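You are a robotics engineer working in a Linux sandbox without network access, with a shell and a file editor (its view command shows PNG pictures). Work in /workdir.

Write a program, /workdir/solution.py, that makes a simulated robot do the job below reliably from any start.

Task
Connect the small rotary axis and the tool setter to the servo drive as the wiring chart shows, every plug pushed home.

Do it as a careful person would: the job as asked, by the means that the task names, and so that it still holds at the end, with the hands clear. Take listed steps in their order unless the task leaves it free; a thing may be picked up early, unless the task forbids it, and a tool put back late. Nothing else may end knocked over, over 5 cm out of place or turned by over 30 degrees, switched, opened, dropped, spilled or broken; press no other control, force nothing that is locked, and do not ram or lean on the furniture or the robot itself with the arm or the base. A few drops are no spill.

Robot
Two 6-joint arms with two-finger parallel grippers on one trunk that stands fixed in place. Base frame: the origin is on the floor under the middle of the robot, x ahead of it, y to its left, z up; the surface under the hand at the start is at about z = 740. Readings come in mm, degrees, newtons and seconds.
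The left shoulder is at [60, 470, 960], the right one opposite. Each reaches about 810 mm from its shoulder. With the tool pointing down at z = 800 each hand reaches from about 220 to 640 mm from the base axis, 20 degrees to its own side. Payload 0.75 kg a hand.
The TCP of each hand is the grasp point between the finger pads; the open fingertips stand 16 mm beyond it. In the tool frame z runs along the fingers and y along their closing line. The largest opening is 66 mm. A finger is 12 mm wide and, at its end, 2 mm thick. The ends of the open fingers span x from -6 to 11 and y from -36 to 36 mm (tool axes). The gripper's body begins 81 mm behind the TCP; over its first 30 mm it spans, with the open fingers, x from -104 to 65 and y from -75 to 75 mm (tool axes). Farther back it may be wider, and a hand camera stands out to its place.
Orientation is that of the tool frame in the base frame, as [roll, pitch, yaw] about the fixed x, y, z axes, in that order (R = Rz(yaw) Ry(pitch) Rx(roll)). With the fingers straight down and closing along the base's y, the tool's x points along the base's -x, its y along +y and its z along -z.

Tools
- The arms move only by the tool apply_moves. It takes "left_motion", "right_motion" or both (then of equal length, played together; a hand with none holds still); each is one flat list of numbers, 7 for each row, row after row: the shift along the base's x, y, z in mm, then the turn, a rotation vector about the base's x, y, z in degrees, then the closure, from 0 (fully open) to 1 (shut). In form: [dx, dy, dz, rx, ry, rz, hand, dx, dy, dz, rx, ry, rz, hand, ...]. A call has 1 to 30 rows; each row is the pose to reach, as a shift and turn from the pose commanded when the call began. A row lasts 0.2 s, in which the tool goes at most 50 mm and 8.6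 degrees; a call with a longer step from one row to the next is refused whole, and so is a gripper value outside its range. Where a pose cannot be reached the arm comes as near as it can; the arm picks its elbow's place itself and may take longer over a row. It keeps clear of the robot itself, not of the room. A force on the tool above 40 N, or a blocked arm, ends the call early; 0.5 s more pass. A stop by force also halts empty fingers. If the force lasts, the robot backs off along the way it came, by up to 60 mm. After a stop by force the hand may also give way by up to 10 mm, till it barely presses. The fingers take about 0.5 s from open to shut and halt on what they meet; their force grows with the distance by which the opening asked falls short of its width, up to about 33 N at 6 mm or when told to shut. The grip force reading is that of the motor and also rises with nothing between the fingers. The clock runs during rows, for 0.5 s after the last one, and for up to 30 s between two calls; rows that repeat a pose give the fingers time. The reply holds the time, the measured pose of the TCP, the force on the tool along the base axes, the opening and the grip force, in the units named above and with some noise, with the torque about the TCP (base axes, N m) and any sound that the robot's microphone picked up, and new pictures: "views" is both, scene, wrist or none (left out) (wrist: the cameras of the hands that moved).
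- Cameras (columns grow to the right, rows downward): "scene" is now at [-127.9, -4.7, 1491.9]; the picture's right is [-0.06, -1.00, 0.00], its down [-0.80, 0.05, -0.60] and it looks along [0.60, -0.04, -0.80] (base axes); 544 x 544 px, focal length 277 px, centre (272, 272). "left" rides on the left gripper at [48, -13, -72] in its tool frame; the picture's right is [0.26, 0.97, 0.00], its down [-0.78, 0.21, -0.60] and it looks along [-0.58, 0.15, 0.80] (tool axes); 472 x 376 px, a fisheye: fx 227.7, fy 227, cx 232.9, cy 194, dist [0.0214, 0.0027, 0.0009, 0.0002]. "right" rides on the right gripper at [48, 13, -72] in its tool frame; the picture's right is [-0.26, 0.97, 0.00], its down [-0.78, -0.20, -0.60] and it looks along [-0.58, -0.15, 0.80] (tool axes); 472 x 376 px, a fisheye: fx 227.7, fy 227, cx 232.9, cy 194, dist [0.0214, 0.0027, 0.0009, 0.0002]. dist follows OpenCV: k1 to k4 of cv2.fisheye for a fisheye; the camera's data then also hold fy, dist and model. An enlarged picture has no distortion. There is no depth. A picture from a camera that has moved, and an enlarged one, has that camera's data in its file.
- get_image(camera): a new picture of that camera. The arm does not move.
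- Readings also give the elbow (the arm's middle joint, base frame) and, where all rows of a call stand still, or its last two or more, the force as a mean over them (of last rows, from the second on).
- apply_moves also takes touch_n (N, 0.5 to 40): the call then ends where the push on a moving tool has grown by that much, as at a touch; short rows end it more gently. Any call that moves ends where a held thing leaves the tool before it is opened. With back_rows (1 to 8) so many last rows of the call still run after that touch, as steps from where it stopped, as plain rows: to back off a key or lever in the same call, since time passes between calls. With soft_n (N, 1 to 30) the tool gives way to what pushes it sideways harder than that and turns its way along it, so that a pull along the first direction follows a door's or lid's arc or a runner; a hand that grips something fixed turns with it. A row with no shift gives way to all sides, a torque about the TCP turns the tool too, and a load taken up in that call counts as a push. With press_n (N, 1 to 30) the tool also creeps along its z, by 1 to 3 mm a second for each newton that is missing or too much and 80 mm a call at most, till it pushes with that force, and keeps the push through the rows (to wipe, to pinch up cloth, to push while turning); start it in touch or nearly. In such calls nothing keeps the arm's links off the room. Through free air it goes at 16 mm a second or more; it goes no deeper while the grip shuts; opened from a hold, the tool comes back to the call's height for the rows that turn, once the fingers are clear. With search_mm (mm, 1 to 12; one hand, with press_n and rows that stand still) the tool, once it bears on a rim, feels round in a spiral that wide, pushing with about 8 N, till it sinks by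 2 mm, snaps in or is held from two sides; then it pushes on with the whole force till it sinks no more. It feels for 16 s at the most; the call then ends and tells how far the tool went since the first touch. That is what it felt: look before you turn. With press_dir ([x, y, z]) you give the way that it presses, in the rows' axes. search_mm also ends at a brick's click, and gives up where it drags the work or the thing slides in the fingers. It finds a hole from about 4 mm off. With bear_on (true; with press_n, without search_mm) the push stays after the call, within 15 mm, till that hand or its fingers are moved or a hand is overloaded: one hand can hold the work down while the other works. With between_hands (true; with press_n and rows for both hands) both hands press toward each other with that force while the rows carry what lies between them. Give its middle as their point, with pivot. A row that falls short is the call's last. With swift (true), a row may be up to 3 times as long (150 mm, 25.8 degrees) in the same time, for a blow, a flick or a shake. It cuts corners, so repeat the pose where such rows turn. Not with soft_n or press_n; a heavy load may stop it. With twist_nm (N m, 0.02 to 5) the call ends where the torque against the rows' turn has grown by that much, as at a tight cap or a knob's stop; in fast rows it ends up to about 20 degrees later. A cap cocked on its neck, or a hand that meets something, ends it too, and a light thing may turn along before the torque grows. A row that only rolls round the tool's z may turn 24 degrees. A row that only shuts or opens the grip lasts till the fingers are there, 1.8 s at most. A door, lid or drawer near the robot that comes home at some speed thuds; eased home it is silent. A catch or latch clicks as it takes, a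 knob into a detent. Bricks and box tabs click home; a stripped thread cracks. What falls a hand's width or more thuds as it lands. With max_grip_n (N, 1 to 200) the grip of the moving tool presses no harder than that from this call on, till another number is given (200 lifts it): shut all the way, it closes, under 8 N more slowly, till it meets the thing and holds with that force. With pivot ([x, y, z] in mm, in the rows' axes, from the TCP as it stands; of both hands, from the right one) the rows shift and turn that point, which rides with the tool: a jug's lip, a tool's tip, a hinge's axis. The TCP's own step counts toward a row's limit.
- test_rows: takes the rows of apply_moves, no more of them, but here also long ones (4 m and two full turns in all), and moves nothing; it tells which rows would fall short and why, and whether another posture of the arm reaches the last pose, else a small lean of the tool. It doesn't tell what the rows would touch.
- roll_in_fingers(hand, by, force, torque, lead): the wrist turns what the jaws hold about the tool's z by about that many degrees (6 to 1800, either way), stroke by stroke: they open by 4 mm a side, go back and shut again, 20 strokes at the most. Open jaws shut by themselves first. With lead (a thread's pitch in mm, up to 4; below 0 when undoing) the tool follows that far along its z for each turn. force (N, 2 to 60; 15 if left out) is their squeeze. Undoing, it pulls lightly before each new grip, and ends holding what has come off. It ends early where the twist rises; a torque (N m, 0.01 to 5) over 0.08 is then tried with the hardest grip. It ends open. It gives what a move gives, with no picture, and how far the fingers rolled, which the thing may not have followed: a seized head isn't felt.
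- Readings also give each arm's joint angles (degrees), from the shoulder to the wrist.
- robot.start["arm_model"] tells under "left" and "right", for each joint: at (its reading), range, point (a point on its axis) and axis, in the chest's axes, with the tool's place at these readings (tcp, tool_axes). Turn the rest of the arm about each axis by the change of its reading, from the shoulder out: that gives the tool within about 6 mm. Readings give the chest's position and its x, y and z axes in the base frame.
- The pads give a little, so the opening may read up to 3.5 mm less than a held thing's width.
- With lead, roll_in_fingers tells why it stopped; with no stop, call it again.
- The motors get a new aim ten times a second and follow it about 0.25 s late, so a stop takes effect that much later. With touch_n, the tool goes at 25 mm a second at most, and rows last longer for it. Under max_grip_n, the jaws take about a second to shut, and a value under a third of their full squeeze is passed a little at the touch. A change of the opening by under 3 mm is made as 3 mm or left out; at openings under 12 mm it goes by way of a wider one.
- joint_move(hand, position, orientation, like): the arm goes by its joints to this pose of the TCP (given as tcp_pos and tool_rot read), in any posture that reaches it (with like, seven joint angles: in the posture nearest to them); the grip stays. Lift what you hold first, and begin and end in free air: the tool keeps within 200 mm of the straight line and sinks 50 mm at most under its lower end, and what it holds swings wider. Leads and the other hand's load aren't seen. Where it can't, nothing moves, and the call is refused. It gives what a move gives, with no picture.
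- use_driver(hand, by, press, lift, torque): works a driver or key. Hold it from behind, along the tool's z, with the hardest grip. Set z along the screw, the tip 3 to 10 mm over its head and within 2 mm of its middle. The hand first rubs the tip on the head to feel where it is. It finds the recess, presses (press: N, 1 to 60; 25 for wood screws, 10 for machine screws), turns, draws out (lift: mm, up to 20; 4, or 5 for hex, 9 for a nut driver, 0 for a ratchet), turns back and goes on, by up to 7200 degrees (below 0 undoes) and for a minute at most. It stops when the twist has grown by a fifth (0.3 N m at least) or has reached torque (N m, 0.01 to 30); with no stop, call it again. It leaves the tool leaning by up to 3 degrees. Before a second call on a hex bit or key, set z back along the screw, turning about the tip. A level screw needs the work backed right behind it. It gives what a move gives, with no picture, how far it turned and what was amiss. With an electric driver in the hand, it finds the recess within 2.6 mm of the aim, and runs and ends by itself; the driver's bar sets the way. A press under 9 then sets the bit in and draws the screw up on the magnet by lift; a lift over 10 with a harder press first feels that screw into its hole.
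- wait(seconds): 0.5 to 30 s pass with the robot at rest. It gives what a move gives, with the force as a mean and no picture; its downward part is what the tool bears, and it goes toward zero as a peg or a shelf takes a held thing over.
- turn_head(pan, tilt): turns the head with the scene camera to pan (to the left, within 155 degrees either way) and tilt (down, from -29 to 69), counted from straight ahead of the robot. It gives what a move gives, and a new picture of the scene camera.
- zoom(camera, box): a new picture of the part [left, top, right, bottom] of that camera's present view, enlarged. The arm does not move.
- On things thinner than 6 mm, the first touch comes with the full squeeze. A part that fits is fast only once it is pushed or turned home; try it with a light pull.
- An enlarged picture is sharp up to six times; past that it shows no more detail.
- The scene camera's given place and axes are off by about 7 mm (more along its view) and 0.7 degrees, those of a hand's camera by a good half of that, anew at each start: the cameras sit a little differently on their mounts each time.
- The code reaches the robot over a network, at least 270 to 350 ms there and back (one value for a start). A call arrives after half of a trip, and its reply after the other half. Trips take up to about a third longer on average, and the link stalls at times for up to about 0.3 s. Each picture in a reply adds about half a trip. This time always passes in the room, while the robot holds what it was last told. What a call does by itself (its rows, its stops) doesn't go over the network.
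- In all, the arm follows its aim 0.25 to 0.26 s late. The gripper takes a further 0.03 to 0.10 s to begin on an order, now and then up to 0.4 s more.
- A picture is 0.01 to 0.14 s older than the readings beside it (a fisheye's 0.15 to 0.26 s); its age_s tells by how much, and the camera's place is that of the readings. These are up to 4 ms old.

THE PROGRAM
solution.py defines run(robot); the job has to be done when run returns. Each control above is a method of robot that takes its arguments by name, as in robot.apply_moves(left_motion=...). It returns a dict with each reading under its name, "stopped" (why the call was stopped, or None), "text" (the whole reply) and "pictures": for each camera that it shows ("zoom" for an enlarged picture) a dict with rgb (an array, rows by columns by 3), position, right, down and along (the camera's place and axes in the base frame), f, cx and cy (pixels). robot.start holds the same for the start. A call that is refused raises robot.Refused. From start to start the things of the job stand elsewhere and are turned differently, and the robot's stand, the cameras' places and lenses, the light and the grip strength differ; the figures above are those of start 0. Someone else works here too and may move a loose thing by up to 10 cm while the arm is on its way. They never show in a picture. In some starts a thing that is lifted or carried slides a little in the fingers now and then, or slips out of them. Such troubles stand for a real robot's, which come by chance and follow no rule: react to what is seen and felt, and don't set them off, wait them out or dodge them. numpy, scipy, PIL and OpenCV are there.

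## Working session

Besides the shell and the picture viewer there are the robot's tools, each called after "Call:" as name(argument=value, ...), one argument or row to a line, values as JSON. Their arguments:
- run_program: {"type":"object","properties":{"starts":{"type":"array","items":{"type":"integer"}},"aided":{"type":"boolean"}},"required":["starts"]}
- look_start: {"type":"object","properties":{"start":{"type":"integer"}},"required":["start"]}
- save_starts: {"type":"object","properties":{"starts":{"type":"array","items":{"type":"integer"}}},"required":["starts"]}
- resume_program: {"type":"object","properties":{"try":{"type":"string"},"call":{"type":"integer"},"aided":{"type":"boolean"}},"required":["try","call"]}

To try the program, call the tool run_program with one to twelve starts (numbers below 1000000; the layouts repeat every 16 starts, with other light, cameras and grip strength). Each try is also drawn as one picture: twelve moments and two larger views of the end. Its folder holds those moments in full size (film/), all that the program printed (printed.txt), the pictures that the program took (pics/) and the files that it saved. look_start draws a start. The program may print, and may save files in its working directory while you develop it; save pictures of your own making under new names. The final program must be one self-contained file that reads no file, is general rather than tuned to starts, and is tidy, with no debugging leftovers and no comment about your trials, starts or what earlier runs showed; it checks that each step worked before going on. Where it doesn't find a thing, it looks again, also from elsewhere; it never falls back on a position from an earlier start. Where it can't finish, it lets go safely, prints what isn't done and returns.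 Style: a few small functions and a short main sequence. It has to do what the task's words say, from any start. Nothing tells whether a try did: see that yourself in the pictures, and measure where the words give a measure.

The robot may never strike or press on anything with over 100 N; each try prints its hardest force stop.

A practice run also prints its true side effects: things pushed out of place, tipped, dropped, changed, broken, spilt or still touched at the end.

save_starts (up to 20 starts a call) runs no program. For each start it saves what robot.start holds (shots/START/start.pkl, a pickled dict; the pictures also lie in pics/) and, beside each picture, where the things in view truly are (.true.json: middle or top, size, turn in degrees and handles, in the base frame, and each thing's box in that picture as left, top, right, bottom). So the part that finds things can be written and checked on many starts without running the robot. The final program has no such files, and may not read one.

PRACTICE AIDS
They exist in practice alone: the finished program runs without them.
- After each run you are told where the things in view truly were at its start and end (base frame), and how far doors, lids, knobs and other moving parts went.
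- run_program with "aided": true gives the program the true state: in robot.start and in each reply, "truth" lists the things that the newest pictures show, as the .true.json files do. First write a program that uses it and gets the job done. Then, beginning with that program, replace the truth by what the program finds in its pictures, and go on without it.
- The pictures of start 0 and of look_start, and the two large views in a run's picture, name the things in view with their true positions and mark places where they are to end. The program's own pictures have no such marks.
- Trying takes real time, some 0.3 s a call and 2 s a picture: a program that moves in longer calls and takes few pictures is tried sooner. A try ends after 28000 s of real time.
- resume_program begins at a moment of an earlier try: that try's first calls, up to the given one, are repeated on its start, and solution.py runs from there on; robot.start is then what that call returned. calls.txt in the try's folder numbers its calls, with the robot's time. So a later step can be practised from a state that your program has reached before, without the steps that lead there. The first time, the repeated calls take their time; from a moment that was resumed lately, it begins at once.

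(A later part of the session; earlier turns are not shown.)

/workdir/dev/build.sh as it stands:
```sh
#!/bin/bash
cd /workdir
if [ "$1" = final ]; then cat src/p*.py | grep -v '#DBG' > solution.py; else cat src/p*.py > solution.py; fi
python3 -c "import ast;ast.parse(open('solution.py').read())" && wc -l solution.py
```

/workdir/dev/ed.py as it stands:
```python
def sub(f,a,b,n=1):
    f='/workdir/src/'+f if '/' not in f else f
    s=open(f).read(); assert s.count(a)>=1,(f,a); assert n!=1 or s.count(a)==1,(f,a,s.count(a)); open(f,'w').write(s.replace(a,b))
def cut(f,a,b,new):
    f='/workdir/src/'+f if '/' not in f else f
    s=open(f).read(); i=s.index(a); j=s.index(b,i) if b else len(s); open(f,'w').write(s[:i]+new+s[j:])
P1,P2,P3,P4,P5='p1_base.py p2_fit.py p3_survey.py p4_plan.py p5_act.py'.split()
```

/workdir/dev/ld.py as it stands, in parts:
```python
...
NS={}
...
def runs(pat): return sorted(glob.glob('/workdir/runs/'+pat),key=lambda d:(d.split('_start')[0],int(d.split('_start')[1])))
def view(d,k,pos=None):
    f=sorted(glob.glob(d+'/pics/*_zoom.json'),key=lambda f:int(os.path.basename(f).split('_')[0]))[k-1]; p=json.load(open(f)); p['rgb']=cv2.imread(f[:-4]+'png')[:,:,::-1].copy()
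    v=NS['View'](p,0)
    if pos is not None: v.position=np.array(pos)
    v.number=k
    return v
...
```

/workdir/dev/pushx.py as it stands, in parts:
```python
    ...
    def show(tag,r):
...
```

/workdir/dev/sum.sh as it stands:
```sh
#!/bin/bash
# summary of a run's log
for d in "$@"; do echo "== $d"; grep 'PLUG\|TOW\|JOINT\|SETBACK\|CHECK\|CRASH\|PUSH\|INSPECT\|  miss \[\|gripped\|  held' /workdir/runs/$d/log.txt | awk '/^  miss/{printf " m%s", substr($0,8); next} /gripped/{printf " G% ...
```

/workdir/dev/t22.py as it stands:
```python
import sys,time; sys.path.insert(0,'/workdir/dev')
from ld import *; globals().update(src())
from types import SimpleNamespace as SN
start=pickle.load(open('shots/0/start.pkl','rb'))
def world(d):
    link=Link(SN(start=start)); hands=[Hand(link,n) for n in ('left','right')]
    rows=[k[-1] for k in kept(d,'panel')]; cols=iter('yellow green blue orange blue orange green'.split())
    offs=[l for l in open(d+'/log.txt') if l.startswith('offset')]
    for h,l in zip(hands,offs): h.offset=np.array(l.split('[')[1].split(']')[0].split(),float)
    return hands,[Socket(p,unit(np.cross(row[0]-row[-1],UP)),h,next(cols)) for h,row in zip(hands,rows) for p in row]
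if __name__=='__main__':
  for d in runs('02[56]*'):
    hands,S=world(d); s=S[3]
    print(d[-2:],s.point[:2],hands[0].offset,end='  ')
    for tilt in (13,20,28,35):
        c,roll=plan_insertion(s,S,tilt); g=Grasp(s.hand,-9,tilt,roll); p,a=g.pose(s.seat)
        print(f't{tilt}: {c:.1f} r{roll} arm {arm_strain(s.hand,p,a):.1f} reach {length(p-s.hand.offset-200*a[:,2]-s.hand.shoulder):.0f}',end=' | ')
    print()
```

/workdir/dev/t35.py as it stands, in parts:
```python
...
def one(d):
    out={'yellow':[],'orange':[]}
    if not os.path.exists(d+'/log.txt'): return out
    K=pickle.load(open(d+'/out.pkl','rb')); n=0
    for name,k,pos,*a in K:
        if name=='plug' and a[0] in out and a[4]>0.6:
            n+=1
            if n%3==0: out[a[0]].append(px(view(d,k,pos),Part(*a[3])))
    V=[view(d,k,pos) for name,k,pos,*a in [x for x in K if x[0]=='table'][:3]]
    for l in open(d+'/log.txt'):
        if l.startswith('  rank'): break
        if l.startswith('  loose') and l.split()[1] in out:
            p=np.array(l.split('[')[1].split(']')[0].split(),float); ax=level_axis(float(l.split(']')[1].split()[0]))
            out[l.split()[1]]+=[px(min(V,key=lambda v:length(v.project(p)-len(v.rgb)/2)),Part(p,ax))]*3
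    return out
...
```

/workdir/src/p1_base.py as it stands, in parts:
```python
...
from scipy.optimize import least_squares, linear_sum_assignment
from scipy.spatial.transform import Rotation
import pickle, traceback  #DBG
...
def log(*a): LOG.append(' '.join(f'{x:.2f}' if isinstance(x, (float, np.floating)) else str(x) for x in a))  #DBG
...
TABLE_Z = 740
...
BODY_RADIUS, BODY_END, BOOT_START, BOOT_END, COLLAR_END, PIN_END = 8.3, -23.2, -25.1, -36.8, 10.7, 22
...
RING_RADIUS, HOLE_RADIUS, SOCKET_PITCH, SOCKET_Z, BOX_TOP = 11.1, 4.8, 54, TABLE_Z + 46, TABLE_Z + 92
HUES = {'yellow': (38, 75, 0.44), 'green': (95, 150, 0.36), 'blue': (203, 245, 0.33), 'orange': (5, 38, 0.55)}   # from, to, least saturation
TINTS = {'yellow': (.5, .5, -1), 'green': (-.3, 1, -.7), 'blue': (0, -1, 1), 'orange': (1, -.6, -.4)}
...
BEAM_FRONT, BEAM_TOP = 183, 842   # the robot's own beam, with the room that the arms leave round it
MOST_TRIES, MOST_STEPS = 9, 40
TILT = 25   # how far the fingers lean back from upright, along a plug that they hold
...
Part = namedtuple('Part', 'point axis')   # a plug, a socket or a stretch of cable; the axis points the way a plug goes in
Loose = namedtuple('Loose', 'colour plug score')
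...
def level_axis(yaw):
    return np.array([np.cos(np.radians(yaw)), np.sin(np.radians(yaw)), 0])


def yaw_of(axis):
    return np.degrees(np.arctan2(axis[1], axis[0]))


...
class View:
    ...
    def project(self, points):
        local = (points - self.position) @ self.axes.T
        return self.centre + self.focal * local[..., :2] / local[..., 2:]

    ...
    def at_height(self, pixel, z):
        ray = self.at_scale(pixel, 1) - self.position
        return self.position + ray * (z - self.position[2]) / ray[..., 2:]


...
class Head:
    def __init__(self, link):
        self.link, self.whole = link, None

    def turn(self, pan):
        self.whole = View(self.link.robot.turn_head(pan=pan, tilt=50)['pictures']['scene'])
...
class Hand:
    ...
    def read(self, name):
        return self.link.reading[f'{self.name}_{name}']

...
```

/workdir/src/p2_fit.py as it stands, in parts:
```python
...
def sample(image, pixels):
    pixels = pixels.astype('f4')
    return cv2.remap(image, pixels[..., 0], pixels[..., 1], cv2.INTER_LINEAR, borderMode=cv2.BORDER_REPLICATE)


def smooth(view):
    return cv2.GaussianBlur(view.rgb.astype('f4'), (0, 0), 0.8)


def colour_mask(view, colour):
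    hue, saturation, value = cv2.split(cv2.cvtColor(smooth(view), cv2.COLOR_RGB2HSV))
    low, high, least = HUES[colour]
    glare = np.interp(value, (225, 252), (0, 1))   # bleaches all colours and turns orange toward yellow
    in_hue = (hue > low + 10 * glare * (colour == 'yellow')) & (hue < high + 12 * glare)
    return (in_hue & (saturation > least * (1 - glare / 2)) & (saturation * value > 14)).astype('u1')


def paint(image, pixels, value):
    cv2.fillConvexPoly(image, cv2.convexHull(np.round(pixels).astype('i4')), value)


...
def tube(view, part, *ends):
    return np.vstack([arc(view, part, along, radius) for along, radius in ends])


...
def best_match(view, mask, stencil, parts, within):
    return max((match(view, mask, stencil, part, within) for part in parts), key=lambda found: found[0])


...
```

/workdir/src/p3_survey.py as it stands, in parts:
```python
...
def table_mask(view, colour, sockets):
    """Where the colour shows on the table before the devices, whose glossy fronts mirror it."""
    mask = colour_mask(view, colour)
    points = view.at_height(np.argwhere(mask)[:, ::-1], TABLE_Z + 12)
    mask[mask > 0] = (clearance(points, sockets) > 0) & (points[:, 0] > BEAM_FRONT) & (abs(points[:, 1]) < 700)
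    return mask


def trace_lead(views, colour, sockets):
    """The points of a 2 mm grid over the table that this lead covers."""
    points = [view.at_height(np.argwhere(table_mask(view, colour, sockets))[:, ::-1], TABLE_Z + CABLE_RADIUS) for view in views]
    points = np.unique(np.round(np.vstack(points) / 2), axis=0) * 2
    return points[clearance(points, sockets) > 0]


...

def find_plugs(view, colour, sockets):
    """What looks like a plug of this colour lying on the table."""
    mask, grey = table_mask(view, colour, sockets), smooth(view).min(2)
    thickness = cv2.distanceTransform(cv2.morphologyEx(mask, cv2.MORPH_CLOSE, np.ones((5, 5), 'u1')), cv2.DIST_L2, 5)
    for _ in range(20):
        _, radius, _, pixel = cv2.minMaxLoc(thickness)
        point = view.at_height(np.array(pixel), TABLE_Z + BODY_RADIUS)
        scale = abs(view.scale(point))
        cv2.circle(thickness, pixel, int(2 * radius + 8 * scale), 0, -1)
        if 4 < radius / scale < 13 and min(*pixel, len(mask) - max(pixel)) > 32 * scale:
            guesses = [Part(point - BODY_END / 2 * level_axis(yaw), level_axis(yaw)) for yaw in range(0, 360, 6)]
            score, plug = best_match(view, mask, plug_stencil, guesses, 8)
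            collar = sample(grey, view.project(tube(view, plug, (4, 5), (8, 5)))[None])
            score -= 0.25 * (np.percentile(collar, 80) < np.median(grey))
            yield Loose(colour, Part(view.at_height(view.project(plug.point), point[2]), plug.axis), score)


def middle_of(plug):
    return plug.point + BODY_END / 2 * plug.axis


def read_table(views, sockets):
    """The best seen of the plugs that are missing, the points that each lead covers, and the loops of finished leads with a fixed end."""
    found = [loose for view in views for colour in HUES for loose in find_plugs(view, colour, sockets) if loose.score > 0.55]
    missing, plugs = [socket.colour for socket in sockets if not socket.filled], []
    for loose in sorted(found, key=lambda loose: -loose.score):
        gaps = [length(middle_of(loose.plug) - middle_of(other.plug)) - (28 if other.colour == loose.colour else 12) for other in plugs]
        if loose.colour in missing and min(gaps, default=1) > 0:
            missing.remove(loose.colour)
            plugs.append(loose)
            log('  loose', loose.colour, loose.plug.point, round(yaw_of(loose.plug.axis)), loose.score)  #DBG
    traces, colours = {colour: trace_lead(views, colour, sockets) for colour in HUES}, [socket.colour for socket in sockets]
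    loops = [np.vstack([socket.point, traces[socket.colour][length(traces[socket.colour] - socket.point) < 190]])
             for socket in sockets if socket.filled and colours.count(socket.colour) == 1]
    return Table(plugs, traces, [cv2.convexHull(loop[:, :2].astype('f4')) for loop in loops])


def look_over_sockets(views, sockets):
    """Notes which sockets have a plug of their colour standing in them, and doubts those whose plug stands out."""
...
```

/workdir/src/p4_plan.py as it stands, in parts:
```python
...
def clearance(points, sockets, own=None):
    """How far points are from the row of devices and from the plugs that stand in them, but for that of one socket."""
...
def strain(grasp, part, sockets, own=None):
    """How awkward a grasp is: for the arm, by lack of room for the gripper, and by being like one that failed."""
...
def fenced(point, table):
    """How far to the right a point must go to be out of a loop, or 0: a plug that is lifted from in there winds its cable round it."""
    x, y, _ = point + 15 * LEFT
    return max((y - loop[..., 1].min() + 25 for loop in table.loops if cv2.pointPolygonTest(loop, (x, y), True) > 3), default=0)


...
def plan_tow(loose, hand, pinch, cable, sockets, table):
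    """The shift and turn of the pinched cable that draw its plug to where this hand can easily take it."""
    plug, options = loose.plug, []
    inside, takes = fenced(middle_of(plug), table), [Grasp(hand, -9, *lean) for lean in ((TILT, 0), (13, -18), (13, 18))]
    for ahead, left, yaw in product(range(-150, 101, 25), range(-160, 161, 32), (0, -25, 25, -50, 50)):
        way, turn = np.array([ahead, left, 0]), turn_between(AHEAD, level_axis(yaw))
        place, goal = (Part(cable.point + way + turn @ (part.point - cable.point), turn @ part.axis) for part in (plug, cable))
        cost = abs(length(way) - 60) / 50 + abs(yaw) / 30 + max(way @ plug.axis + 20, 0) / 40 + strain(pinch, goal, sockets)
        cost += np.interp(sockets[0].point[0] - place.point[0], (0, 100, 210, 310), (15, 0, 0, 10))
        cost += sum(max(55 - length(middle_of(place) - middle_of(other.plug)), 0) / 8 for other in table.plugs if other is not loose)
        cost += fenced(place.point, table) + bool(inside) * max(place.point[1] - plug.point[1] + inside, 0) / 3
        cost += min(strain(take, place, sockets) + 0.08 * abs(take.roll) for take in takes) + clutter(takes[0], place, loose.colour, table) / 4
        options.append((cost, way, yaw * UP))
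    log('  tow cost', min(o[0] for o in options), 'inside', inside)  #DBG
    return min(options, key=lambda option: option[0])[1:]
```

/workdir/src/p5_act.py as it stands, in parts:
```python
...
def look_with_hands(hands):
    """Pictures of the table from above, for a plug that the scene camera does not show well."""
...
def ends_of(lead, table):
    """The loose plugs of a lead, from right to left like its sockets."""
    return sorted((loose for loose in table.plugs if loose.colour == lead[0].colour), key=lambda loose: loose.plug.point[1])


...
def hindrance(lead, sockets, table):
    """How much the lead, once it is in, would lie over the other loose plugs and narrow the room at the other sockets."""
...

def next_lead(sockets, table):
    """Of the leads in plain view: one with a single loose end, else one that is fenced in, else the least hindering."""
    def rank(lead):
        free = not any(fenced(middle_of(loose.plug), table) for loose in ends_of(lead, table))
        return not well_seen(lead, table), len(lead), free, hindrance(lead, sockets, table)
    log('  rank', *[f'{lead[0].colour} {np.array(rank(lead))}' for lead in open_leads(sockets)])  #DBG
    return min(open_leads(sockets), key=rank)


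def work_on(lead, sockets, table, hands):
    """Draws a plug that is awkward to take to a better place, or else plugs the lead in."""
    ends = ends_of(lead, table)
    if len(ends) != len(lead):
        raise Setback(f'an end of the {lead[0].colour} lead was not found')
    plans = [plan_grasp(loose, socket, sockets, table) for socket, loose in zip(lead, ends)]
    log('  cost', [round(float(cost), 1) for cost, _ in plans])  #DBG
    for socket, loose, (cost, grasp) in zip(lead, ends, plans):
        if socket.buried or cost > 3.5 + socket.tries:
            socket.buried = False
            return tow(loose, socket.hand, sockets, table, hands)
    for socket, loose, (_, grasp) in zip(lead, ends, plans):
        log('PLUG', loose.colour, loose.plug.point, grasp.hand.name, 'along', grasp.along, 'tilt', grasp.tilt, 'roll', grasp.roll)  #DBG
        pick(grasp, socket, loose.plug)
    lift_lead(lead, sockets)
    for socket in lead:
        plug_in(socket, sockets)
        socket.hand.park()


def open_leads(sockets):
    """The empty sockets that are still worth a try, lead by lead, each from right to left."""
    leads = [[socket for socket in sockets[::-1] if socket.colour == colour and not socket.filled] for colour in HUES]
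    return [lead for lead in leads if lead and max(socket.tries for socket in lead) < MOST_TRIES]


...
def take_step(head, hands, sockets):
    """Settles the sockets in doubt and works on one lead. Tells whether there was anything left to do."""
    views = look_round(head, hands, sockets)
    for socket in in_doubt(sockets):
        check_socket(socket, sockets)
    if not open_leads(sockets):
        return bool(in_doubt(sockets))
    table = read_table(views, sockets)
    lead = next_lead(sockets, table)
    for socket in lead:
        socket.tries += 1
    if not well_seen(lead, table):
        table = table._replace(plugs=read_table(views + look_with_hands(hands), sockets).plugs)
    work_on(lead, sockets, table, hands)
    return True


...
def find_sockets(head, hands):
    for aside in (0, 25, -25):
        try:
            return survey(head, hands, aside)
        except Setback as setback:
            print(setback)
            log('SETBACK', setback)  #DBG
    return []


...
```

View /workdir/dev/a.png

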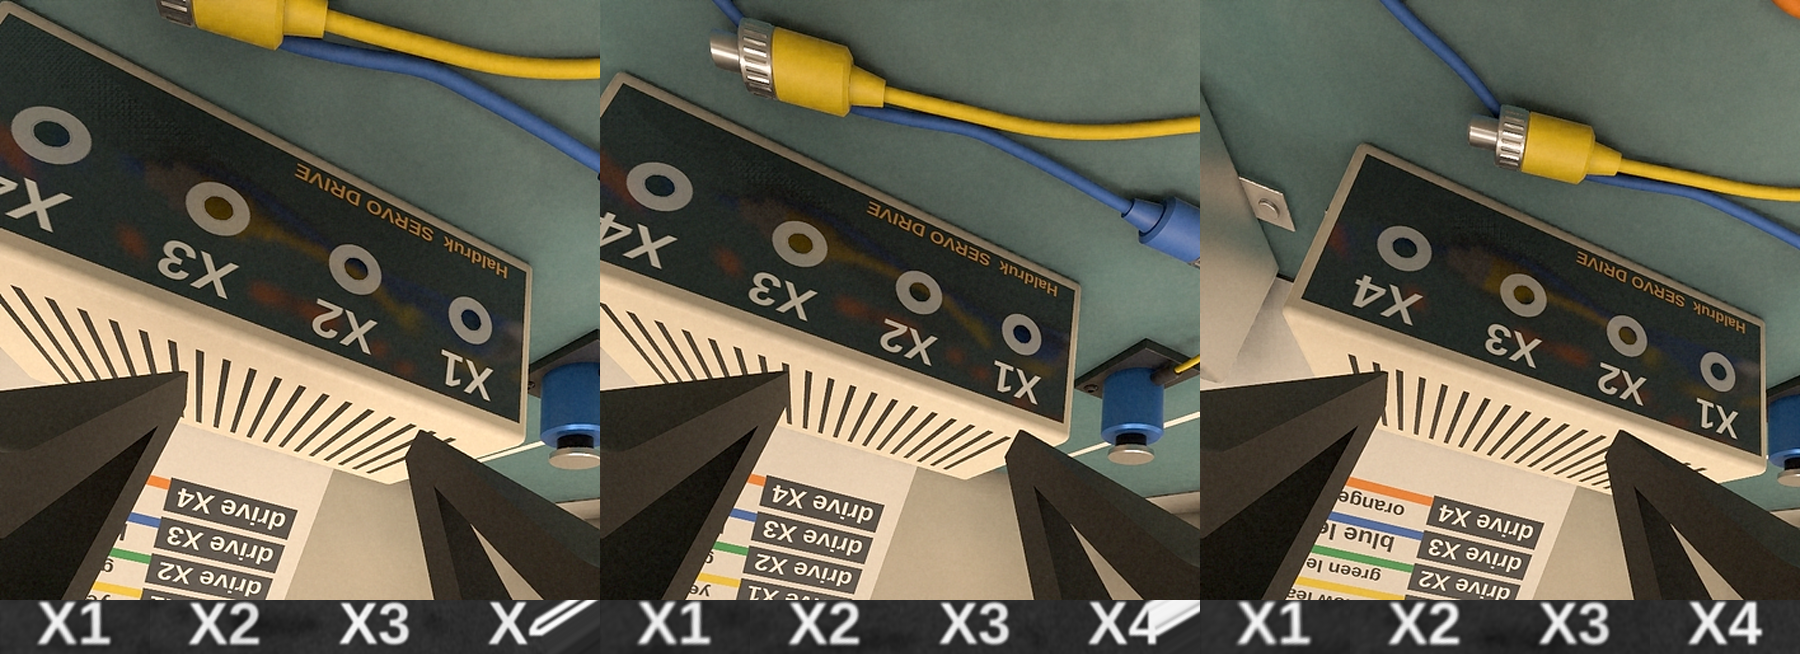

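```bash
cd /workdir; cat > dev/t37.py <<'E'
import sys,glob,re,numpy as np
R=[]
for d in sorted(sum([glob.glob('/workdir/runs/'+p) for p in sys.argv[1:]],[])):
    try: L=open(d+'/log.txt').read().split('\n')
    except: continue
    h=None; G={}; plan={}
    for i,l in enumerate(L):
        w=l.split()
        if l.startswith('PLUG'): hand=l.split(']')[1].split()[0]; plan[hand]=(w[-3],w[-1])
        if l.startswith('  held'): h=(float(w[1]),float(w[2]),float(w[4]),int(w[6]))
        if l.startswith('PUSH'):
            nxt=[x for x in L[i+1:i+12] if x.startswith('INSPECT')]
            R.append((d[-11:],w[1],w[2],plan.get(w[2]),h,bool(nxt),int(w[6])))
print(len(R),'pushes')
for r in R:
    if not r[5]: print('FAIL',*r)
for name,k,bins in (('tilt',1,(0,10,16,22,28,45)),('depth',2,(0,7,11,12.5,13.5,20)),('along',0,(-20,-12,-6,1))):
    for a,b in zip(bins,bins[1:]):
        q=[r for r in R if a<=r[4][k]<b]; print(name,a,b,len(q),'failed',sum(not r[5] for r in q),'steps>10',sum(r[6]>10 for r in q))
E
python3 dev/t37.py '02[567]*' '030*'; grep -B6 -A2 'passed its limit' runs/030_start55/log.txt | cut -c1-180
```

```text
212 pushes
FAIL 026_start32 yellow left ('20', '18') (-13.08, 22.17, 11.72, -10) False 31
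FAIL 026_start37 orange left ('20', '0') (-10.53, 19.93, 8.75, -40) False 31
FAIL 026_start39 orange left ('20', '18') (-13.59, 19.23, 13.06, -40) False 31
FAIL 026_start39 blue left ('20', '0') (-10.06, 19.99, 10.24, -35) False 0
FAIL 027_start45 yellow left ('13', '18') (-8.53, 3.05, 14.24, 0) False 25
FAIL 030_start48 orange left ('25', '0') (-11.27, 23.54, 9.81, -40) False 0
FAIL 030_start48 blue left ('25', '-12') (-7.05, 25.2, 12.33, -20) False 0
FAIL 030_start50 yellow left ('19', '18') (-4.13, 20.88, 13.4, 0) False 0
FAIL 030_start55 green right ('13', '12') (-6.86, 6.26, 14.28, 35) False 25
tilt 0 10 2 failed 2 steps>10 2
tilt 10 16 21 failed 0 steps>10 2
tilt 16 22 105 failed 4 steps>10 3
tilt 22 28 79 failed 3 steps>10 12
tilt 28 45 5 failed 0 steps>10 0
depth 0 7 2 failed 0 steps>10 1
depth 7 11 146 failed 3 steps>10 11
depth 11 12.5 34 failed 2 steps>10 4
depth 12.5 13.5 15 failed 2 steps>10 1
depth 13.5 20 15 failed 2 steps>10 2
along -20 -12 27 failed 2 steps>10 3
along -12 -6 169 failed 6 steps>10 14
along -6 1 16 failed 1 steps>10 2
    r t: 407.8 by [-0.9  2.1 -1.2] [0. 0. 0.] p [ 480.2 -332.4  793.2] F [-30.5  -9.   16.8] gap 15.30 33.00
  fit_plug #104 green [ 482.4 -324.9  782.3] 4.86 -3.17 score 0.84 share 0.60 
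  push 5 pin [ 6.9 -1.4  1.8] e [ 2.2 -0.7] lever 27.96
    r t: 410.2 by [-0.9  2.1 -1.1] [0. 0. 0.] p [ 480.3 -332.3  792.9] F [-30.1 -10.9  18.9] gap 15.30 32.80
  fit_plug #105 green [ 482.5 -324.9  782.2] 4.58 -2.59 score 0.85 share 0.61 
  push 6 pin [ 7.1 -1.5  2. ] e [ 2.1 -0.4] lever 27.90
    r t: 412.9 by [-0.9  2.  -0.9] [0. 0. 0.] p [ 479.7 -332.   793.1] F [-6.1 -1.   5.9] gap 15.30 33.30 stopped in row 1 (right hand): the force on the tool passed its limit at 4
  fit_plug #106 green [ 481.8 -325.   782.5] 4.40 -2.01 score 0.84 share 0.62 
  push 7 pin [ 6.4 -1.7  2.4] e [ 2.  -0.2] lever 27.73
```

```bash
cd /workdir; grep -n -B9 -A6 'PUSH.*False steps 0' runs/030_start48/log.txt runs/030_start50/log.txt | cut -d- -f3- | cut -c1-230 | grep -v 'fit_plug'; dev/sum.sh 030_start59 030_start63 | cut -c1-180; grep -B22 'SETBACK the orange' runs/030_start59/log.txt | cut -c1-170
```

```text
    l t: 404.8 by [ 7.   0.5 -3.3] [ 0.   0.3 -0.4] p [475.8 -54.6 785.5] F [-4.9  4.5  1.4] gap 15.30 29.40
  fit_ring #106 [521.  -66.5 774.7] [-7.3 -1.6] score 0.58 share 0.47
  tip-ring [-12.7  -0.5   0.9] angle [-0.1 -0.1]
    l t: 407.1 by [ 7.7  0.5 -0.9] [0. 0. 0.] p [482.7 -53.9 783.9] F [-4.7  3.3  1.5] gap 15.30 28.50
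  final miss [ 0.8 -0.2  0.7]
    l t: 413.5 by [0. 0. 0.] [0. 0. 0.] p [483.9 -52.9 774.2] F [-16.6   5.6  -1.8] gap 15.30 29.30 the left tool went since the first touch: [0.6, 3.5, -6.8]
  push 0 pin [ -5.6   1.4 -11.1] e [-1.5 -1.3] lever 33.35
11.1] lever 33.35
    l t: 415.4 by [-11.6  -4.8  -2.7] [0. 0. 0.] p [483.6 -54.3 773.5] F [-6.7 -2.3  1.1] gap 15.30 29.50
    l t: 416.9 by [-25.    0.2  -0. ] [0. 0. 0.] p [474.6 -40.9 764.1] F [ 3.3 -4.  -2.1] gap 15.30 29.00
    l t: 419.3 by [-50.    0.3  50. ] [0. 0. 0.] p [426.2 -43.2 816.7] F [ 3.4 -3.4 -2.3] gap 15.30 29.30
  held -11.10 23.39 depth 9.73 roll -40 gap 15.30 29.30
    l t: 421.5 by [-10.4 -16.   17.6] [-1.2 -3.   7.3] p [415.8 -56.3 828.7] F [ 0.3 -1.5 -1.3] gap 15.30 28.90

    l t: 574.5 by [ 7.4 -0.9 -1. ] [-0.  -0.   0.2] p [470.   -5.2 784.7] F [-3.   4.9  1.7] gap 15.60 29.00
  fit_ring #149 [517.8 -15.5 781.6] [-4.6  5.2] score 0.63 share 0.54
  tip-ring [-17.8   1.9  -5.5] angle [-0.6 -0.1]
    l t: 576.9 by [12.8 -1.8  5.5] [0. 0. 0.] p [482.6  -7.4 789.2] F [-2.8  3.7  0.8] gap 15.60 29.30
  final miss [0.2 0.4 1. ]
    l t: 586.7 by [0. 0. 0.] [0. 0. 0.] p [489.  -16.9 797.2] F [-16.2   6.6   0.9] gap 15.50 29.30 the left tool went since the first touch: [1.0, -6.9, 10.0]
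  push 0 pin [ 0.9 -8.3  4.2] e [ 0.1 -1.1] lever 28.77

    l t: 588.7 by [-9.5 -3.3 -2.8] [0. 0. 0.] p [488.3 -19.3 796.4] F [-5.2 -1.5  1.6] gap 15.50 28.90
    l t: 590.1 by [-25.    0.2  -0. ] [0. 0. 0.] p [470.4  -9.2 779.6] F [ 2.5 -4.4 -2.8] gap 15.50 29.40
    l t: 592.5 by [-50.    0.3  50. ] [0. 0. 0.] p [422.8 -12.5 832.7] F [ 2.8 -4.5 -1.8] gap 15.50 29.00
  held -6.54 25.25 depth 12.49 roll -20 gap 15.50 29.00
    l t: 594.5 by [-2.4  6.2  6.2] [-0.6  4.4  4.2] p [415.4  -4.4 833.5] F [-1.   0.2 -2.5] gap 15.50 29.10

    l t: 76.2 by [ 8.3 -1.  -0.1] [ 0.  -0.6 -0.2] p [423.3 196.3 800.9] F [-1.3  0.6  0.7] gap 15.70 33.20
  fit_ring #24 [462.1 197.6 787.6] [0.1 0.7] score 0.60 share 0.53
  tip-ring [-10.9   0.1  -0.4] angle [-0.4  0.6]
    l t: 78.5 by [ 5.9 -0.1  0.4] [0. 0. 0.] p [430.3 194.9 799.7] F [-2.4  2.2  0.7] gap 15.70 32.80
  final miss [-1.1  1.3  1.6]
    l t: 91.3 by [0. 0. 0.] [0. 0. 0.] p [436.6 200.1 795.8] F [-12.6   1.7  -5.3] gap 15.70 32.40 the left tool went since the first touch: [1.2, 7.6, -2.7]
  push 0 pin [ 0.5  3.8 -6.4] e [-0.1 -0.6] lever 26.45

    l t: 93.3 by [-4.3 -1.4 -2. ] [0. 0. 0.] p [436.7 199.6 796.3] F [-8.5 -1.1 -4.5] gap 15.70 33.10
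    l t: 94.3 by [-3.3 -2.  -1.1] [0. 0. 0.] p [436.4 198.9 796.8] F [-6.3  0.5 -2.9] gap 15.70 32.80
    l t: 95.7 by [-25.    0.2  -0. ] [0. 0. 0.] p [420.3 197.3 803.7] F [ 2.3 -3.1 -2.3] gap 15.70 33.90
    l t: 98.2 by [-50.    0.5  50. ] [0. 0. 0.] p [374.1 194.7 856.4] F [ 3.2 -2.4 -0.7] gap 15.70 32.80
  held -3.55 19.98 depth 13.52 roll 0 gap 15.70 32.80
== 030_start59

TOW yellow [567.1 115.5 748.3] left at [558.1 158.8 742. ] -70.45 tilt 15 roll 24 by [-100 64 0] 0.00
PLUG yellow [474.3 170.2 748.3] left along -9 tilt 25 roll 0 m[ 2.4 -3.4 -0.5] G[3.9 1.1 9.7] [- h(-5,26,9 r0) h(-4,26,10 r0)
 PUSH yellow left True st0 home=True 10.75
PLUG blue [ 527.3 -161.8 748.3] right along -9 tilt 25 roll 12 m[ 0.1 -0.7 1.7] G[ 4.8 -1.2 11.9]
PLUG blue [388.6 323.2 748.3] left along -9 tilt 25 roll 0 m[ 0.8 -0.1 -0.1] G[3.3 0.6 8.4] [- h(-11,24,12 r5) h(-7,24,7 r0) h(-9,24,12 r5)
 PUSH blue right True st5 home=True 11.50 h(-8,25,8 r0)
 PUSH blue left True st0 home=True 12.00
TOW green [522. -76.4 748.3] left at [514.6 -5.5 742. ] -70.26 tilt 30 roll 6 by [-75 32 0] 0.00
PLUG green [472.6 -35.4 748.3] right along -9 tilt 19 roll 12 m[-1.4 -3.5 1.2] G[ 4.8 -1. 12.5]
PLUG green [484.1 422.3 748.3] left along -9 tilt 25 roll 0 m[ 0.5 1.9 -0.2] G[3.2 0.8 8.3] [- h(-11,20,12 r0) h(-8,24,9 r0) h(-11,20,13 r0)
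 PUSH green right True st0 home=True 11.25 h(-9,25,8 r0)
 PUSH green left True st0 home=True 10.75
PLUG orange [370.8 -74.6 748.3] right along -9 tilt 19 roll 0 m[-1.4 -1.5 1.4] G[ 3.7 -1.4 9.7]
PLUG orange [356.2 427. 748.3] left along -9 tilt 25 roll 0 m[-0.5 0.5 0.1] G[3.3 0.6 8.4] [- h(-10,19,10 r0) h(-9,25,8 r0)
SETBACK the orange plug has moved too far in the fingers
PLUG orange [ 453.4 -105.3 748.3] right along -9 tilt 25 roll 0 m[ 1.6 -2.5 -1.1] G[ 3.2 -0.4 8.4]
PLUG orange [464.8 187.3 748.3] left along -9 tilt 25 roll 0 m[ 2.7 -0.3 -0.7] G[3.4 0.2 8.8] [- h(-8,25,8 r0) h(-6,24,8 r0) h(-8,25,9 r0)
 PUSH orange right True st0 home=True 11.25 h(-6,24,9 r0)
 PUSH orange left True st0 home=True 11.00

== 030_start63

TOW yellow [551.8 63.9 748.3] left at [555.7 108.1 742. ] -84.79 tilt 15 roll 30 by [-100 32 0] 0.00
SETBACK the left hand did not get a grip
TOW yellow [550.6 64.8 748.3] left at [530.1 272.1 742. ] -75.35 tilt 15 roll 18 by [-50 32 0] -25.00
PLUG yellow [544.7 96.1 748.3] left along -13 tilt 19 roll 18 m[ 3.2 1.2 -0.6] G[ 5.4 1.1 14. ] h(-11,21,14 r0) h(-10,20,14 r0)
 PUSH yellow left True st0 home=True 11.00
TOW green [515.7 -69.6 748.3] left at [494.3 55. 742. ] -73.43 tilt 30 roll 6 by [-75 0 0] 0.00
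PLUG green [517.7 -30.1 748.3] right along -9 tilt 25 roll 18 m[0.5 0.4 5.5]
SETBACK the green plug is not where it was
TOW green [544.6 -34.9 748.3] left at [486. 27.3 742. ] -39.05 tilt 30 roll 0 by [-100 -64 0] 0.00
PLUG green [478.3 -62.3 748.3] right along -13 tilt 25 roll 0 m[ 1.2 -0. -2.7] G[ 2.8 -0.6 7.4]
PLUG green [491.7 366.2 748.3] left along -9 tilt 25 roll -6 m[1.4 0.9 0.5] G[ 4.3 1.2 10.6] h(-11,26,7 r0) h(-8,25,11 r0) h(-11,26,8 r0)
 PUSH green right True st0 home=True 10.75 h(-8,25,11 r0)
 PUSH green left True st0 home=True 11.00
TOW blue [ 562.4 -238.9 748.3] right at [ 506.3 -127.6 742. ] -41.45 tilt 30 roll 0 by [-100 0 0] 0.00
PLUG orange [ 342.4 -187.6 748.3] right along -9 tilt 25 roll 0 m[ 1. -2.5 1.9] G[ 4.8 -1.7 11.7]
PLUG orange [352.1 311.5 748.3] left along -9 tilt 25 roll 0 m[-2.4 -0.4 2.1] G[3.9 1.8 9.7] [- h(-7,24,11 r0) h(-12,25,9 r0) h(-6,25,12 r0)
 PUSH orange right True st0 home=True 11.00 h(-12,25,10 r0)
 PUSH orange left True st0 home=True 11.00
PLUG blue [ 507.5 -163.8 748.3] right along -9 tilt 25 roll 6 m[1.4 3. 1.2] G[ 4.4 -0.8 10.8]
PLUG blue [425.7 243.3 748.3] left along -9 tilt 25 roll 0 m[-1.9 2.3 2.3] G[3.8 1.6 9.5] [- h(-7,25,7 r0) h(-11,25,9 r0) h(-13,13,16 r15)
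 PUSH blue right True st0 home=True 10.75 h(-11,25,9 r0)
 PUSH blue left True st0 home=True 11.00
CHECK green right home=False None
TOW green [499.2 -92.7 748.3] right at [557. -90.8 742. ] 4.80 tilt 30 roll 12 by [-75 -96 0] -50.00
SETBACK the green cable is not where it was
TOW green [ 482. -103.7 748.3] right at [ 495.4 -103. 742. ] 11.82 tilt 15 roll 0 by [-50 -32 0] -50.00
PLUG green [ 438.1 -119.6 748.3] right along -9 tilt 25 roll 0 m[-0.6 -1. 1.5] G[ 4.5 -0.3 11.1] h(-8,24,11 r0) h(-6,25,11 r0)
 PUSH green right True st0 home=True 10.50

    l t: 468.4 by [ 21.6  -3.2 -61.4] [-0.7 -0.7  0.3] p [332.9 416.  808.3] F [-1.1  1.4  1.6] gap 29.30 0.00
  fit_plug #107 orange [360.2 424.7 749. ] 91.40 0.88 score 0.89 share 0.91 
    l t: 470.6 by [ 15.5  -1.  -20.4] [0.6 0.  1.3] p [348.3 415.1 789.5] F [-1.6  0.6  1.5] gap 29.30 0.00
  fit_plug #108 orange [360.  423.4 750. ] 91.85 -0.13 score 0.93 share 0.89 
    l t: 473.0 by [ 12.   -1.2 -10.4] [0.4 0.  0. ] p [362.5 414.4 777. ] F [-1.7 -0.4  0.4] gap 29.30 0.20
    l t: 474.0 by [-2.2 -0.5 -5.9] [-0.   0.2 -0. ] p [362.  412.9 771. ] F [-0.2  0.6  1.3] gap 29.30 0.00
    l t: 476.3 by [ -1.7   1.  -23.9] [-0.   0.4 -0.2] p [360.7 413.2 759.2] F [ 1.  -0.1  2.7] gap 28.90 0.10 stopped in row 8 (left hand): the force on the tool changed
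  fit_plug #109 orange [359.9 423.2 750.2] 92.08 -0.04 score 0.90 share 0.91 
  miss [-0.5  0.5  0.1]
    l t: 478.5 by [-0. -0. -0.] [0. 0. 0.] p [359.8 412.9 759.3] F [ 1.2 -0.6  1.1] gap 20.20 0.10
    l t: 479.7 by [-0. -0. -0.] [0. 0. 0.] p [359.6 412.9 759.3] F [ 2.  -0.4  1.7] gap 15.40 30.70
  fit_plug #110 orange [358.5 423.  750.4] 92.56 0.56 score 0.83 share 0.79 
  gripped [3.3 0.6 8.4] [-90.2   2.1  43.1] 15.40
    r t: 482.7 by [10.  0. 95.] [0. 0. 0.] p [388.2 -65.1 837.2] F [ 0.   0.5 -1. ] gap 15.40 31.30
    l t: 482.7 by [10.  0. 95.] [0. 0. 0.] p [367.4 413.4 846. ] F [-0.2 -0.7 -3.3] gap 15.40 31.40
  fit_plug #111 orange [387.2 -74.9 826.6] -87.81 -0.44 score 0.83 share 0.72 
  held -10.11 19.55 depth 9.89 roll 0 gap 15.40 31.30
  fit_plug #112 orange [365.9 424.  837.4] 92.47 1.08 score 0.83 share 0.81 
  held -9.83 25.46 depth 8.30 roll 0 gap 15.40 31.40
    r t: 488.6 by [ 64.1 -41.7  -0.6] [ 0.9 -1.5 88. ] p [ 453.7 -103.8  840.4] F [ 3.4  3.5 -0.9] gap 15.40 31.00
    l t: 488.6 by [  83.6 -232.2  -11.1] [ -2.1  -0.5 -91.3] p [455.1 185.  843.2] F [-1.6  2.4  0.2] gap 15.40 30.70
  fit_plug #113 orange [ 460.6 -104.7  828.7] -0.29 18.05 score 0.83 share 0.64 
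SETBACK the orange plug has moved too far in the fingers
```

```bash
cd /workdir; cp -r src dev/src_030; python3 - <<'E'
import sys; sys.path.insert(0,'dev')
from ed import *
sub(P1,"'yellow': (38, 75, 0.44)","'yellow': (36, 75, 0.44)"); sub(P1,"'orange': (5, 38, 0.55)","'orange': (5, 36, 0.55)")
sub(P1,"MOST_TRIES, MOST_STEPS = 9, 40","MOST_TRIES, MOST_STEPS = 12, 40")
sub(P1,"        self.link, self.whole = link, None\n","        self.link, self.whole = link, None\n        self.plugs = []   # the loose plugs as they last lay\n")
sub(P1,"from scipy.spatial.transform","from scipy.spatial.distance import cdist\nfrom scipy.spatial.transform")
cut(P2,"    glare = np.interp(value","def paint(",'''    bleached, clipped = np.interp(value, (225, 252), (0, 1)), np.interp(value, (250, 254), (0, 1))
    in_hue = (hue > low + 8 * clipped * (colour == 'yellow')) & (hue < high + 12 * clipped)   # clipping turns orange toward yellow
    return (in_hue & (saturation > least * (1 - bleached / 2)) & (saturation * value > 14)).astype('u1')


''')
cut(P3,"    mask[mask > 0] = (clearance","def trace_lead(",'''    low, high = [BEAM_FRONT, sockets[-1].point[1] - 200], sockets[0].point[:2] + [60, 330]
    mask[mask > 0] = (clearance(points, sockets) > 0) & ((low < points[:, :2]) & (points[:, :2] < high)).all(1)
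    return mask


''')
cut(P3,"def find_plugs(","def middle_of(",'''def lies_under(trace, other):
    """Whether another lead cuts this one's trace in pieces."""
    def grid(points):
        image = np.zeros((500, 1000), 'u1')
        image[tuple((points[:, :2] / 2 + [0, 500]).astype(int).T)] = 1
        return image

    own = grid(trace)
    alone, joined = (cv2.connectedComponents(image)[1][own > 0] for image in (own, own | cv2.dilate(grid(other), None)))
    large = np.bincount(alone)[alone] > 20
    return len(set(joined[large])) < len(set(alone[large]))


def thick_spots(view, mask):
    """Places on the table where the mask is about as thick as a plug."""
    thickness = cv2.distanceTransform(cv2.morphologyEx(mask, cv2.MORPH_CLOSE, np.ones((5, 5), 'u1')), cv2.DIST_L2, 5)
    for _ in range(20):
        _, radius, _, pixel = cv2.minMaxLoc(thickness)
        point = view.at_height(np.array(pixel), TABLE_Z + BODY_RADIUS)
        scale = abs(view.scale(point))
        cv2.circle(thickness, pixel, int(2 * radius + 8 * scale), 0, -1)
        if 4 < radius / scale < 13:
            yield point


def find_plugs(view, colour, sockets, earlier):
    """What looks like a plug of this colour on the table, with cables across it or not. Where one lay earlier, less of it need show."""
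    mask, grey = table_mask(view, colour, sockets), smooth(view).min(2)
    any_lead = np.max([colour_mask(view, other) for other in HUES], axis=0)
    mask |= any_lead & cv2.morphologyEx(mask, cv2.MORPH_CLOSE, cv2.getStructuringElement(cv2.MORPH_ELLIPSE, (19, 19)))
    places = [(point, np.arange(0, 360, 6), False) for point in thick_spots(view, mask)]
    places += [(middle_of(old.plug), yaw_of(old.plug.axis) + np.arange(-12, 13, 6), True) for old in earlier if old.colour == colour]
    for point, yaws, known in places:
        pixel = view.project(point)
        if 0 < 32 * view.scale(point) < min(*pixel, len(mask) - max(pixel)):
            guesses = [Part(point - BODY_END / 2 * level_axis(yaw), level_axis(yaw)) for yaw in yaws]
            score, plug = best_match(view, mask, plug_stencil, guesses, 8)
            collar = sample(grey, view.project(tube(view, plug, (4, 5), (8, 5)))[None])
            score += 0.1 if known else -0.25 * (np.percentile(collar, 80) < np.median(grey))
            yield Loose(colour, Part(view.at_height(view.project(plug.point), point[2]), plug.axis), score)


''')
sub(P3,"def read_table(views, sockets):","def read_table(views, sockets, earlier):")
sub(P3,"find_plugs(view, colour, sockets) if","find_plugs(view, colour, sockets, earlier) if")
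sub(P4,"""    for ahead, left, yaw in product(""","""    fixed = np.vstack([sockets[0].point, *(table.traces[colour] for colour in {s.colour for s in sockets if s.filled} - {loose.colour})])
    for ahead, left, yaw in product(""")
sub(P4,"        cost += min(strain(take,","        cost += min(0.1 * (cdist(fixed, np.linspace(cable.point, goal.point, 9)).min(1) < 20).sum(), 10)\n        cost += min(strain(take,")
cut(P5,"def next_lead(","def work_on(",'''def next_lead(sockets, table):
    """Of the leads whose ends are found: one with a single loose end, else one that is fenced in, else one on top that hinders least."""
    def rank(lead):
        ends, others = ends_of(lead, table), [other[0].colour for other in leads if other is not lead]
        free = not any(fenced(middle_of(loose.plug), table) for loose in ends)
        under = sum(lies_under(table.traces[lead[0].colour], table.traces[colour]) for colour in others)
        return len(ends) < len(lead), len(lead), free, under, hindrance(lead, sockets, table)

    leads = open_leads(sockets)
    log('  rank', *[f'{lead[0].colour} {np.array(rank(lead))}' for lead in leads])  #DBG
    return min(leads, key=rank)


''')
sub(P5,"    table = read_table(views, sockets)\n","    table = read_table(views, sockets, head.plugs)\n")
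sub(P5,"look_with_hands(hands), sockets).plugs)\n","look_with_hands(hands), sockets, head.plugs).plugs)\n    head.plugs = table.plugs\n")
sub(P5,"for aside in (0, 25, -25):","for aside in (0, 8, -25, 25):")
E
dev/build.sh; cat > dev/t38.py <<'E'
# replays the rounds of a run through read_table / next_lead;  args: run:first-last
import sys,time; sys.path.insert(0,'/workdir/dev')
from t22 import *
from multiprocessing import Pool
def one(spec):
    r,n=spec.split(':'); a,b=map(int,(n+'-'+n).split('-')[:2]); d=runs(r.replace('_','_start'))[0]; hands,S=world(d); out=[]; earlier=[]
    K=[x for x in pickle.load(open(d+'/out.pkl','rb')) if x[0]=='table' and x[2][2]>1300]
    for n in range(a,min(b+1,len(K)//3)):
        V=[view(d,k,pos) for _,k,pos in K[3*n:3*n+3]]
        for s in S: s.filled=False
        look_over_sockets(V,S)
        if not open_leads(S): continue
        T=read_table(V,S,earlier); earlier=T.plugs; lead=next_lead(S,T)
        out.append(f'{r}:{n} '+' '.join(f'{l.colour[0]}{l.score*100:.0f}' for l in sorted(T.plugs,key=lambda l:(l.colour,-l.plug.point[1])))+' '+NS['LOG'][-1][7:].replace('  ',' ').replace('. ',' ').replace('  ',' ')+' -> '+lead[0].colour)
    return '\n'.join(out)
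if __name__=='__main__':
    print('\n'.join(Pool(2).map(one,sys.argv[1:],1)))
E
python3 dev/t38.py 030_52:0-3 030_53:0-3 030_55:0 030_55:5-6 030_57:0-5 030_58:0-2 030_48:0-3 030_63:0-5
```

```text
1224 solution.py
030_52:0 b94 b93 g94 g92 o88 o89 y90 yellow [0 1 1 0 0.9] green [0 2 1 2 1.] blue [0 2 1 0 0.9] orange [0 2 1 1 1.1] -> yellow
030_52:1 b96 b103 g104 g102 o98 o99 green [0 2 1 1 0.3] blue [0 2 0 0 0.1] orange [0 2 1 0 0.3] -> blue
030_52:2 b77 b93 g104 g102 o98 o99 green [0 2 1 1 0.4] blue [0 2 0 0 0.1] orange [0 2 1 0 0.3] -> blue
030_52:3 b77 b103 g105 g101 green [0 2 1 0 0.3] blue [0 2 0 0 0.1] -> blue
030_53:0 b93 b93 g92 g91 o91 o94 y90 yellow [0 1 1 0 0.9] green [0 2 1 0 1.1] blue [0 2 1 0 0.8] orange [0 2 1 0 0.6] -> yellow
030_53:1 b94 b103 g102 g101 o101 o104 green [0 2 1 0 0.4] blue [0 2 0 0 0.1] orange [0 2 1 0 0.2] -> blue
030_53:2 b90 b92 g103 g102 o101 o104 green [0 2 1 1 0.6] blue [0 2 0 0 0.1] orange [0 2 1 0 0.2] -> blue
030_53:3 b91 b102 g103 g102 green [0 2 1 1 0.5] blue [0 2 0 0 0.] -> blue
030_55:0 b92 b92 g93 g94 o93 o93 y88 yellow [0 1 1 0 0.3] green [0 2 1 0 1.3] blue [0 2 1 0 2.7] orange [0 2 1 1 0.7] -> yellow
030_55:5 y89 yellow [0 1 1 0 0] -> yellow
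030_55:6 y102 yellow [0 1 1 0 0] -> yellow
030_57:0 b91 b94 g93 g93 o90 o91 y91 yellow [0 1 1 0 0.3] green [0 2 1 0 1.1] blue [0 2 1 1 1.3] orange [0 2 1 0 1.6] -> yellow
030_57:1 b101 b104 g104 g103 o100 o101 y92 yellow [0 1 1 0 0.2] green [0 2 1 0 1.1] blue [0 2 1 2 1.3] orange [0 2 1 0 1.4] -> yellow
030_57:2 b90 b93 g104 g103 o100 o101 y91 yellow [0 1 1 1 0.] green [0 2 1 0 1.2] blue [0 2 1 2 1.2] orange [0 2 1 0 1.2] -> yellow
030_57:3 b73 b103 g104 g103 o100 o101 green [0 2 1 1 0.5] blue [0 2 1 1 0.5] orange [0 2 1 0 0.9] -> orange
030_57:4 b71 b104 o100 o101 blue [0 2 1 0 0.] orange [0 2 1 0 0.1] -> blue
030_57:5 b72 b103 blue [0 2 1 0 0] -> blue
030_58:0 b85 b91 g91 g93 o87 o86 y91 yellow [0 1 1 0 0.4] green [0 2 1 0 1.1] blue [0 2 1 1 0.9] orange [0 2 1 2 0.8] -> yellow
030_58:1 b102 b102 g101 g104 o97 o96 y90 yellow [0 1 1 0 0.4] green [0 2 1 0 0.8] blue [0 2 1 0 0.6] orange [0 2 1 2 0.4] -> yellow
030_58:2 b89 b101 g101 g103 o97 o96 green [0 2 1 0 0.2] blue [0 2 0 0 0.] orange [0 2 1 1 0.1] -> blue
030_48:0 b93 b93 g91 g92 o93 o92 y90 yellow [0 1 1 0 0.3] green [0 2 1 0 2.2] blue [0 2 1 1 3.8] orange [0 2 1 0 0.5] -> yellow
030_48:1 b103 b103 g102 g101 o94 o102 y90 yellow [0 1 1 0 0.3] green [0 2 1 0 2.1] blue [0 2 1 1 3.2] orange [0 2 1 1 0.] -> yellow
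030_48:2 b103 b103 g101 g101 o104 o102 green [0 2 1 0 1.3] blue [0 2 0 1 2.9] orange [0 2 1 0 0.] -> blue
030_48:3 b103 b103 g101 g102 o104 o102 green [0 2 1 0 1.3] blue [0 2 0 1 2.9] orange [0 2 1 0 0.] -> blue
030_63:0 b93 b91 g92 g92 o85 o86 y82 yellow [0 1 1 1 0.6] green [0 2 1 1 1.3] blue [0 2 1 1 1.6] orange [0 2 1 0 1.8] -> yellow
030_63:1 b103 b101 g102 g102 o96 o96 y89 yellow [0 1 1 1 0.6] green [0 2 1 1 1.3] blue [0 2 1 1 1.6] orange [0 2 1 0 1.7] -> yellow
030_63:2 b103 b102 g102 g102 o96 o96 y91 yellow [0 1 1 1 0.6] green [0 2 1 2 1.3] blue [0 2 1 1 1.6] orange [0 2 1 0 1.5] -> yellow
030_63:3 b103 b101 g102 g101 o96 o96 green [0 2 1 1 0.3] blue [0 2 1 1 0.7] orange [0 2 1 0 0.8] -> orange
030_63:4 b92 b101 g101 g88 o96 o96 green [0 2 1 0 0.3] blue [0 2 1 1 0.8] orange [0 2 1 0 0.8] -> green
030_63:5 b91 b99 g103 g92 o96 o96 green [0 2 1 1 0.3] blue [0 2 1 1 0.9] orange [0 2 1 0 0.9] -> orange
```

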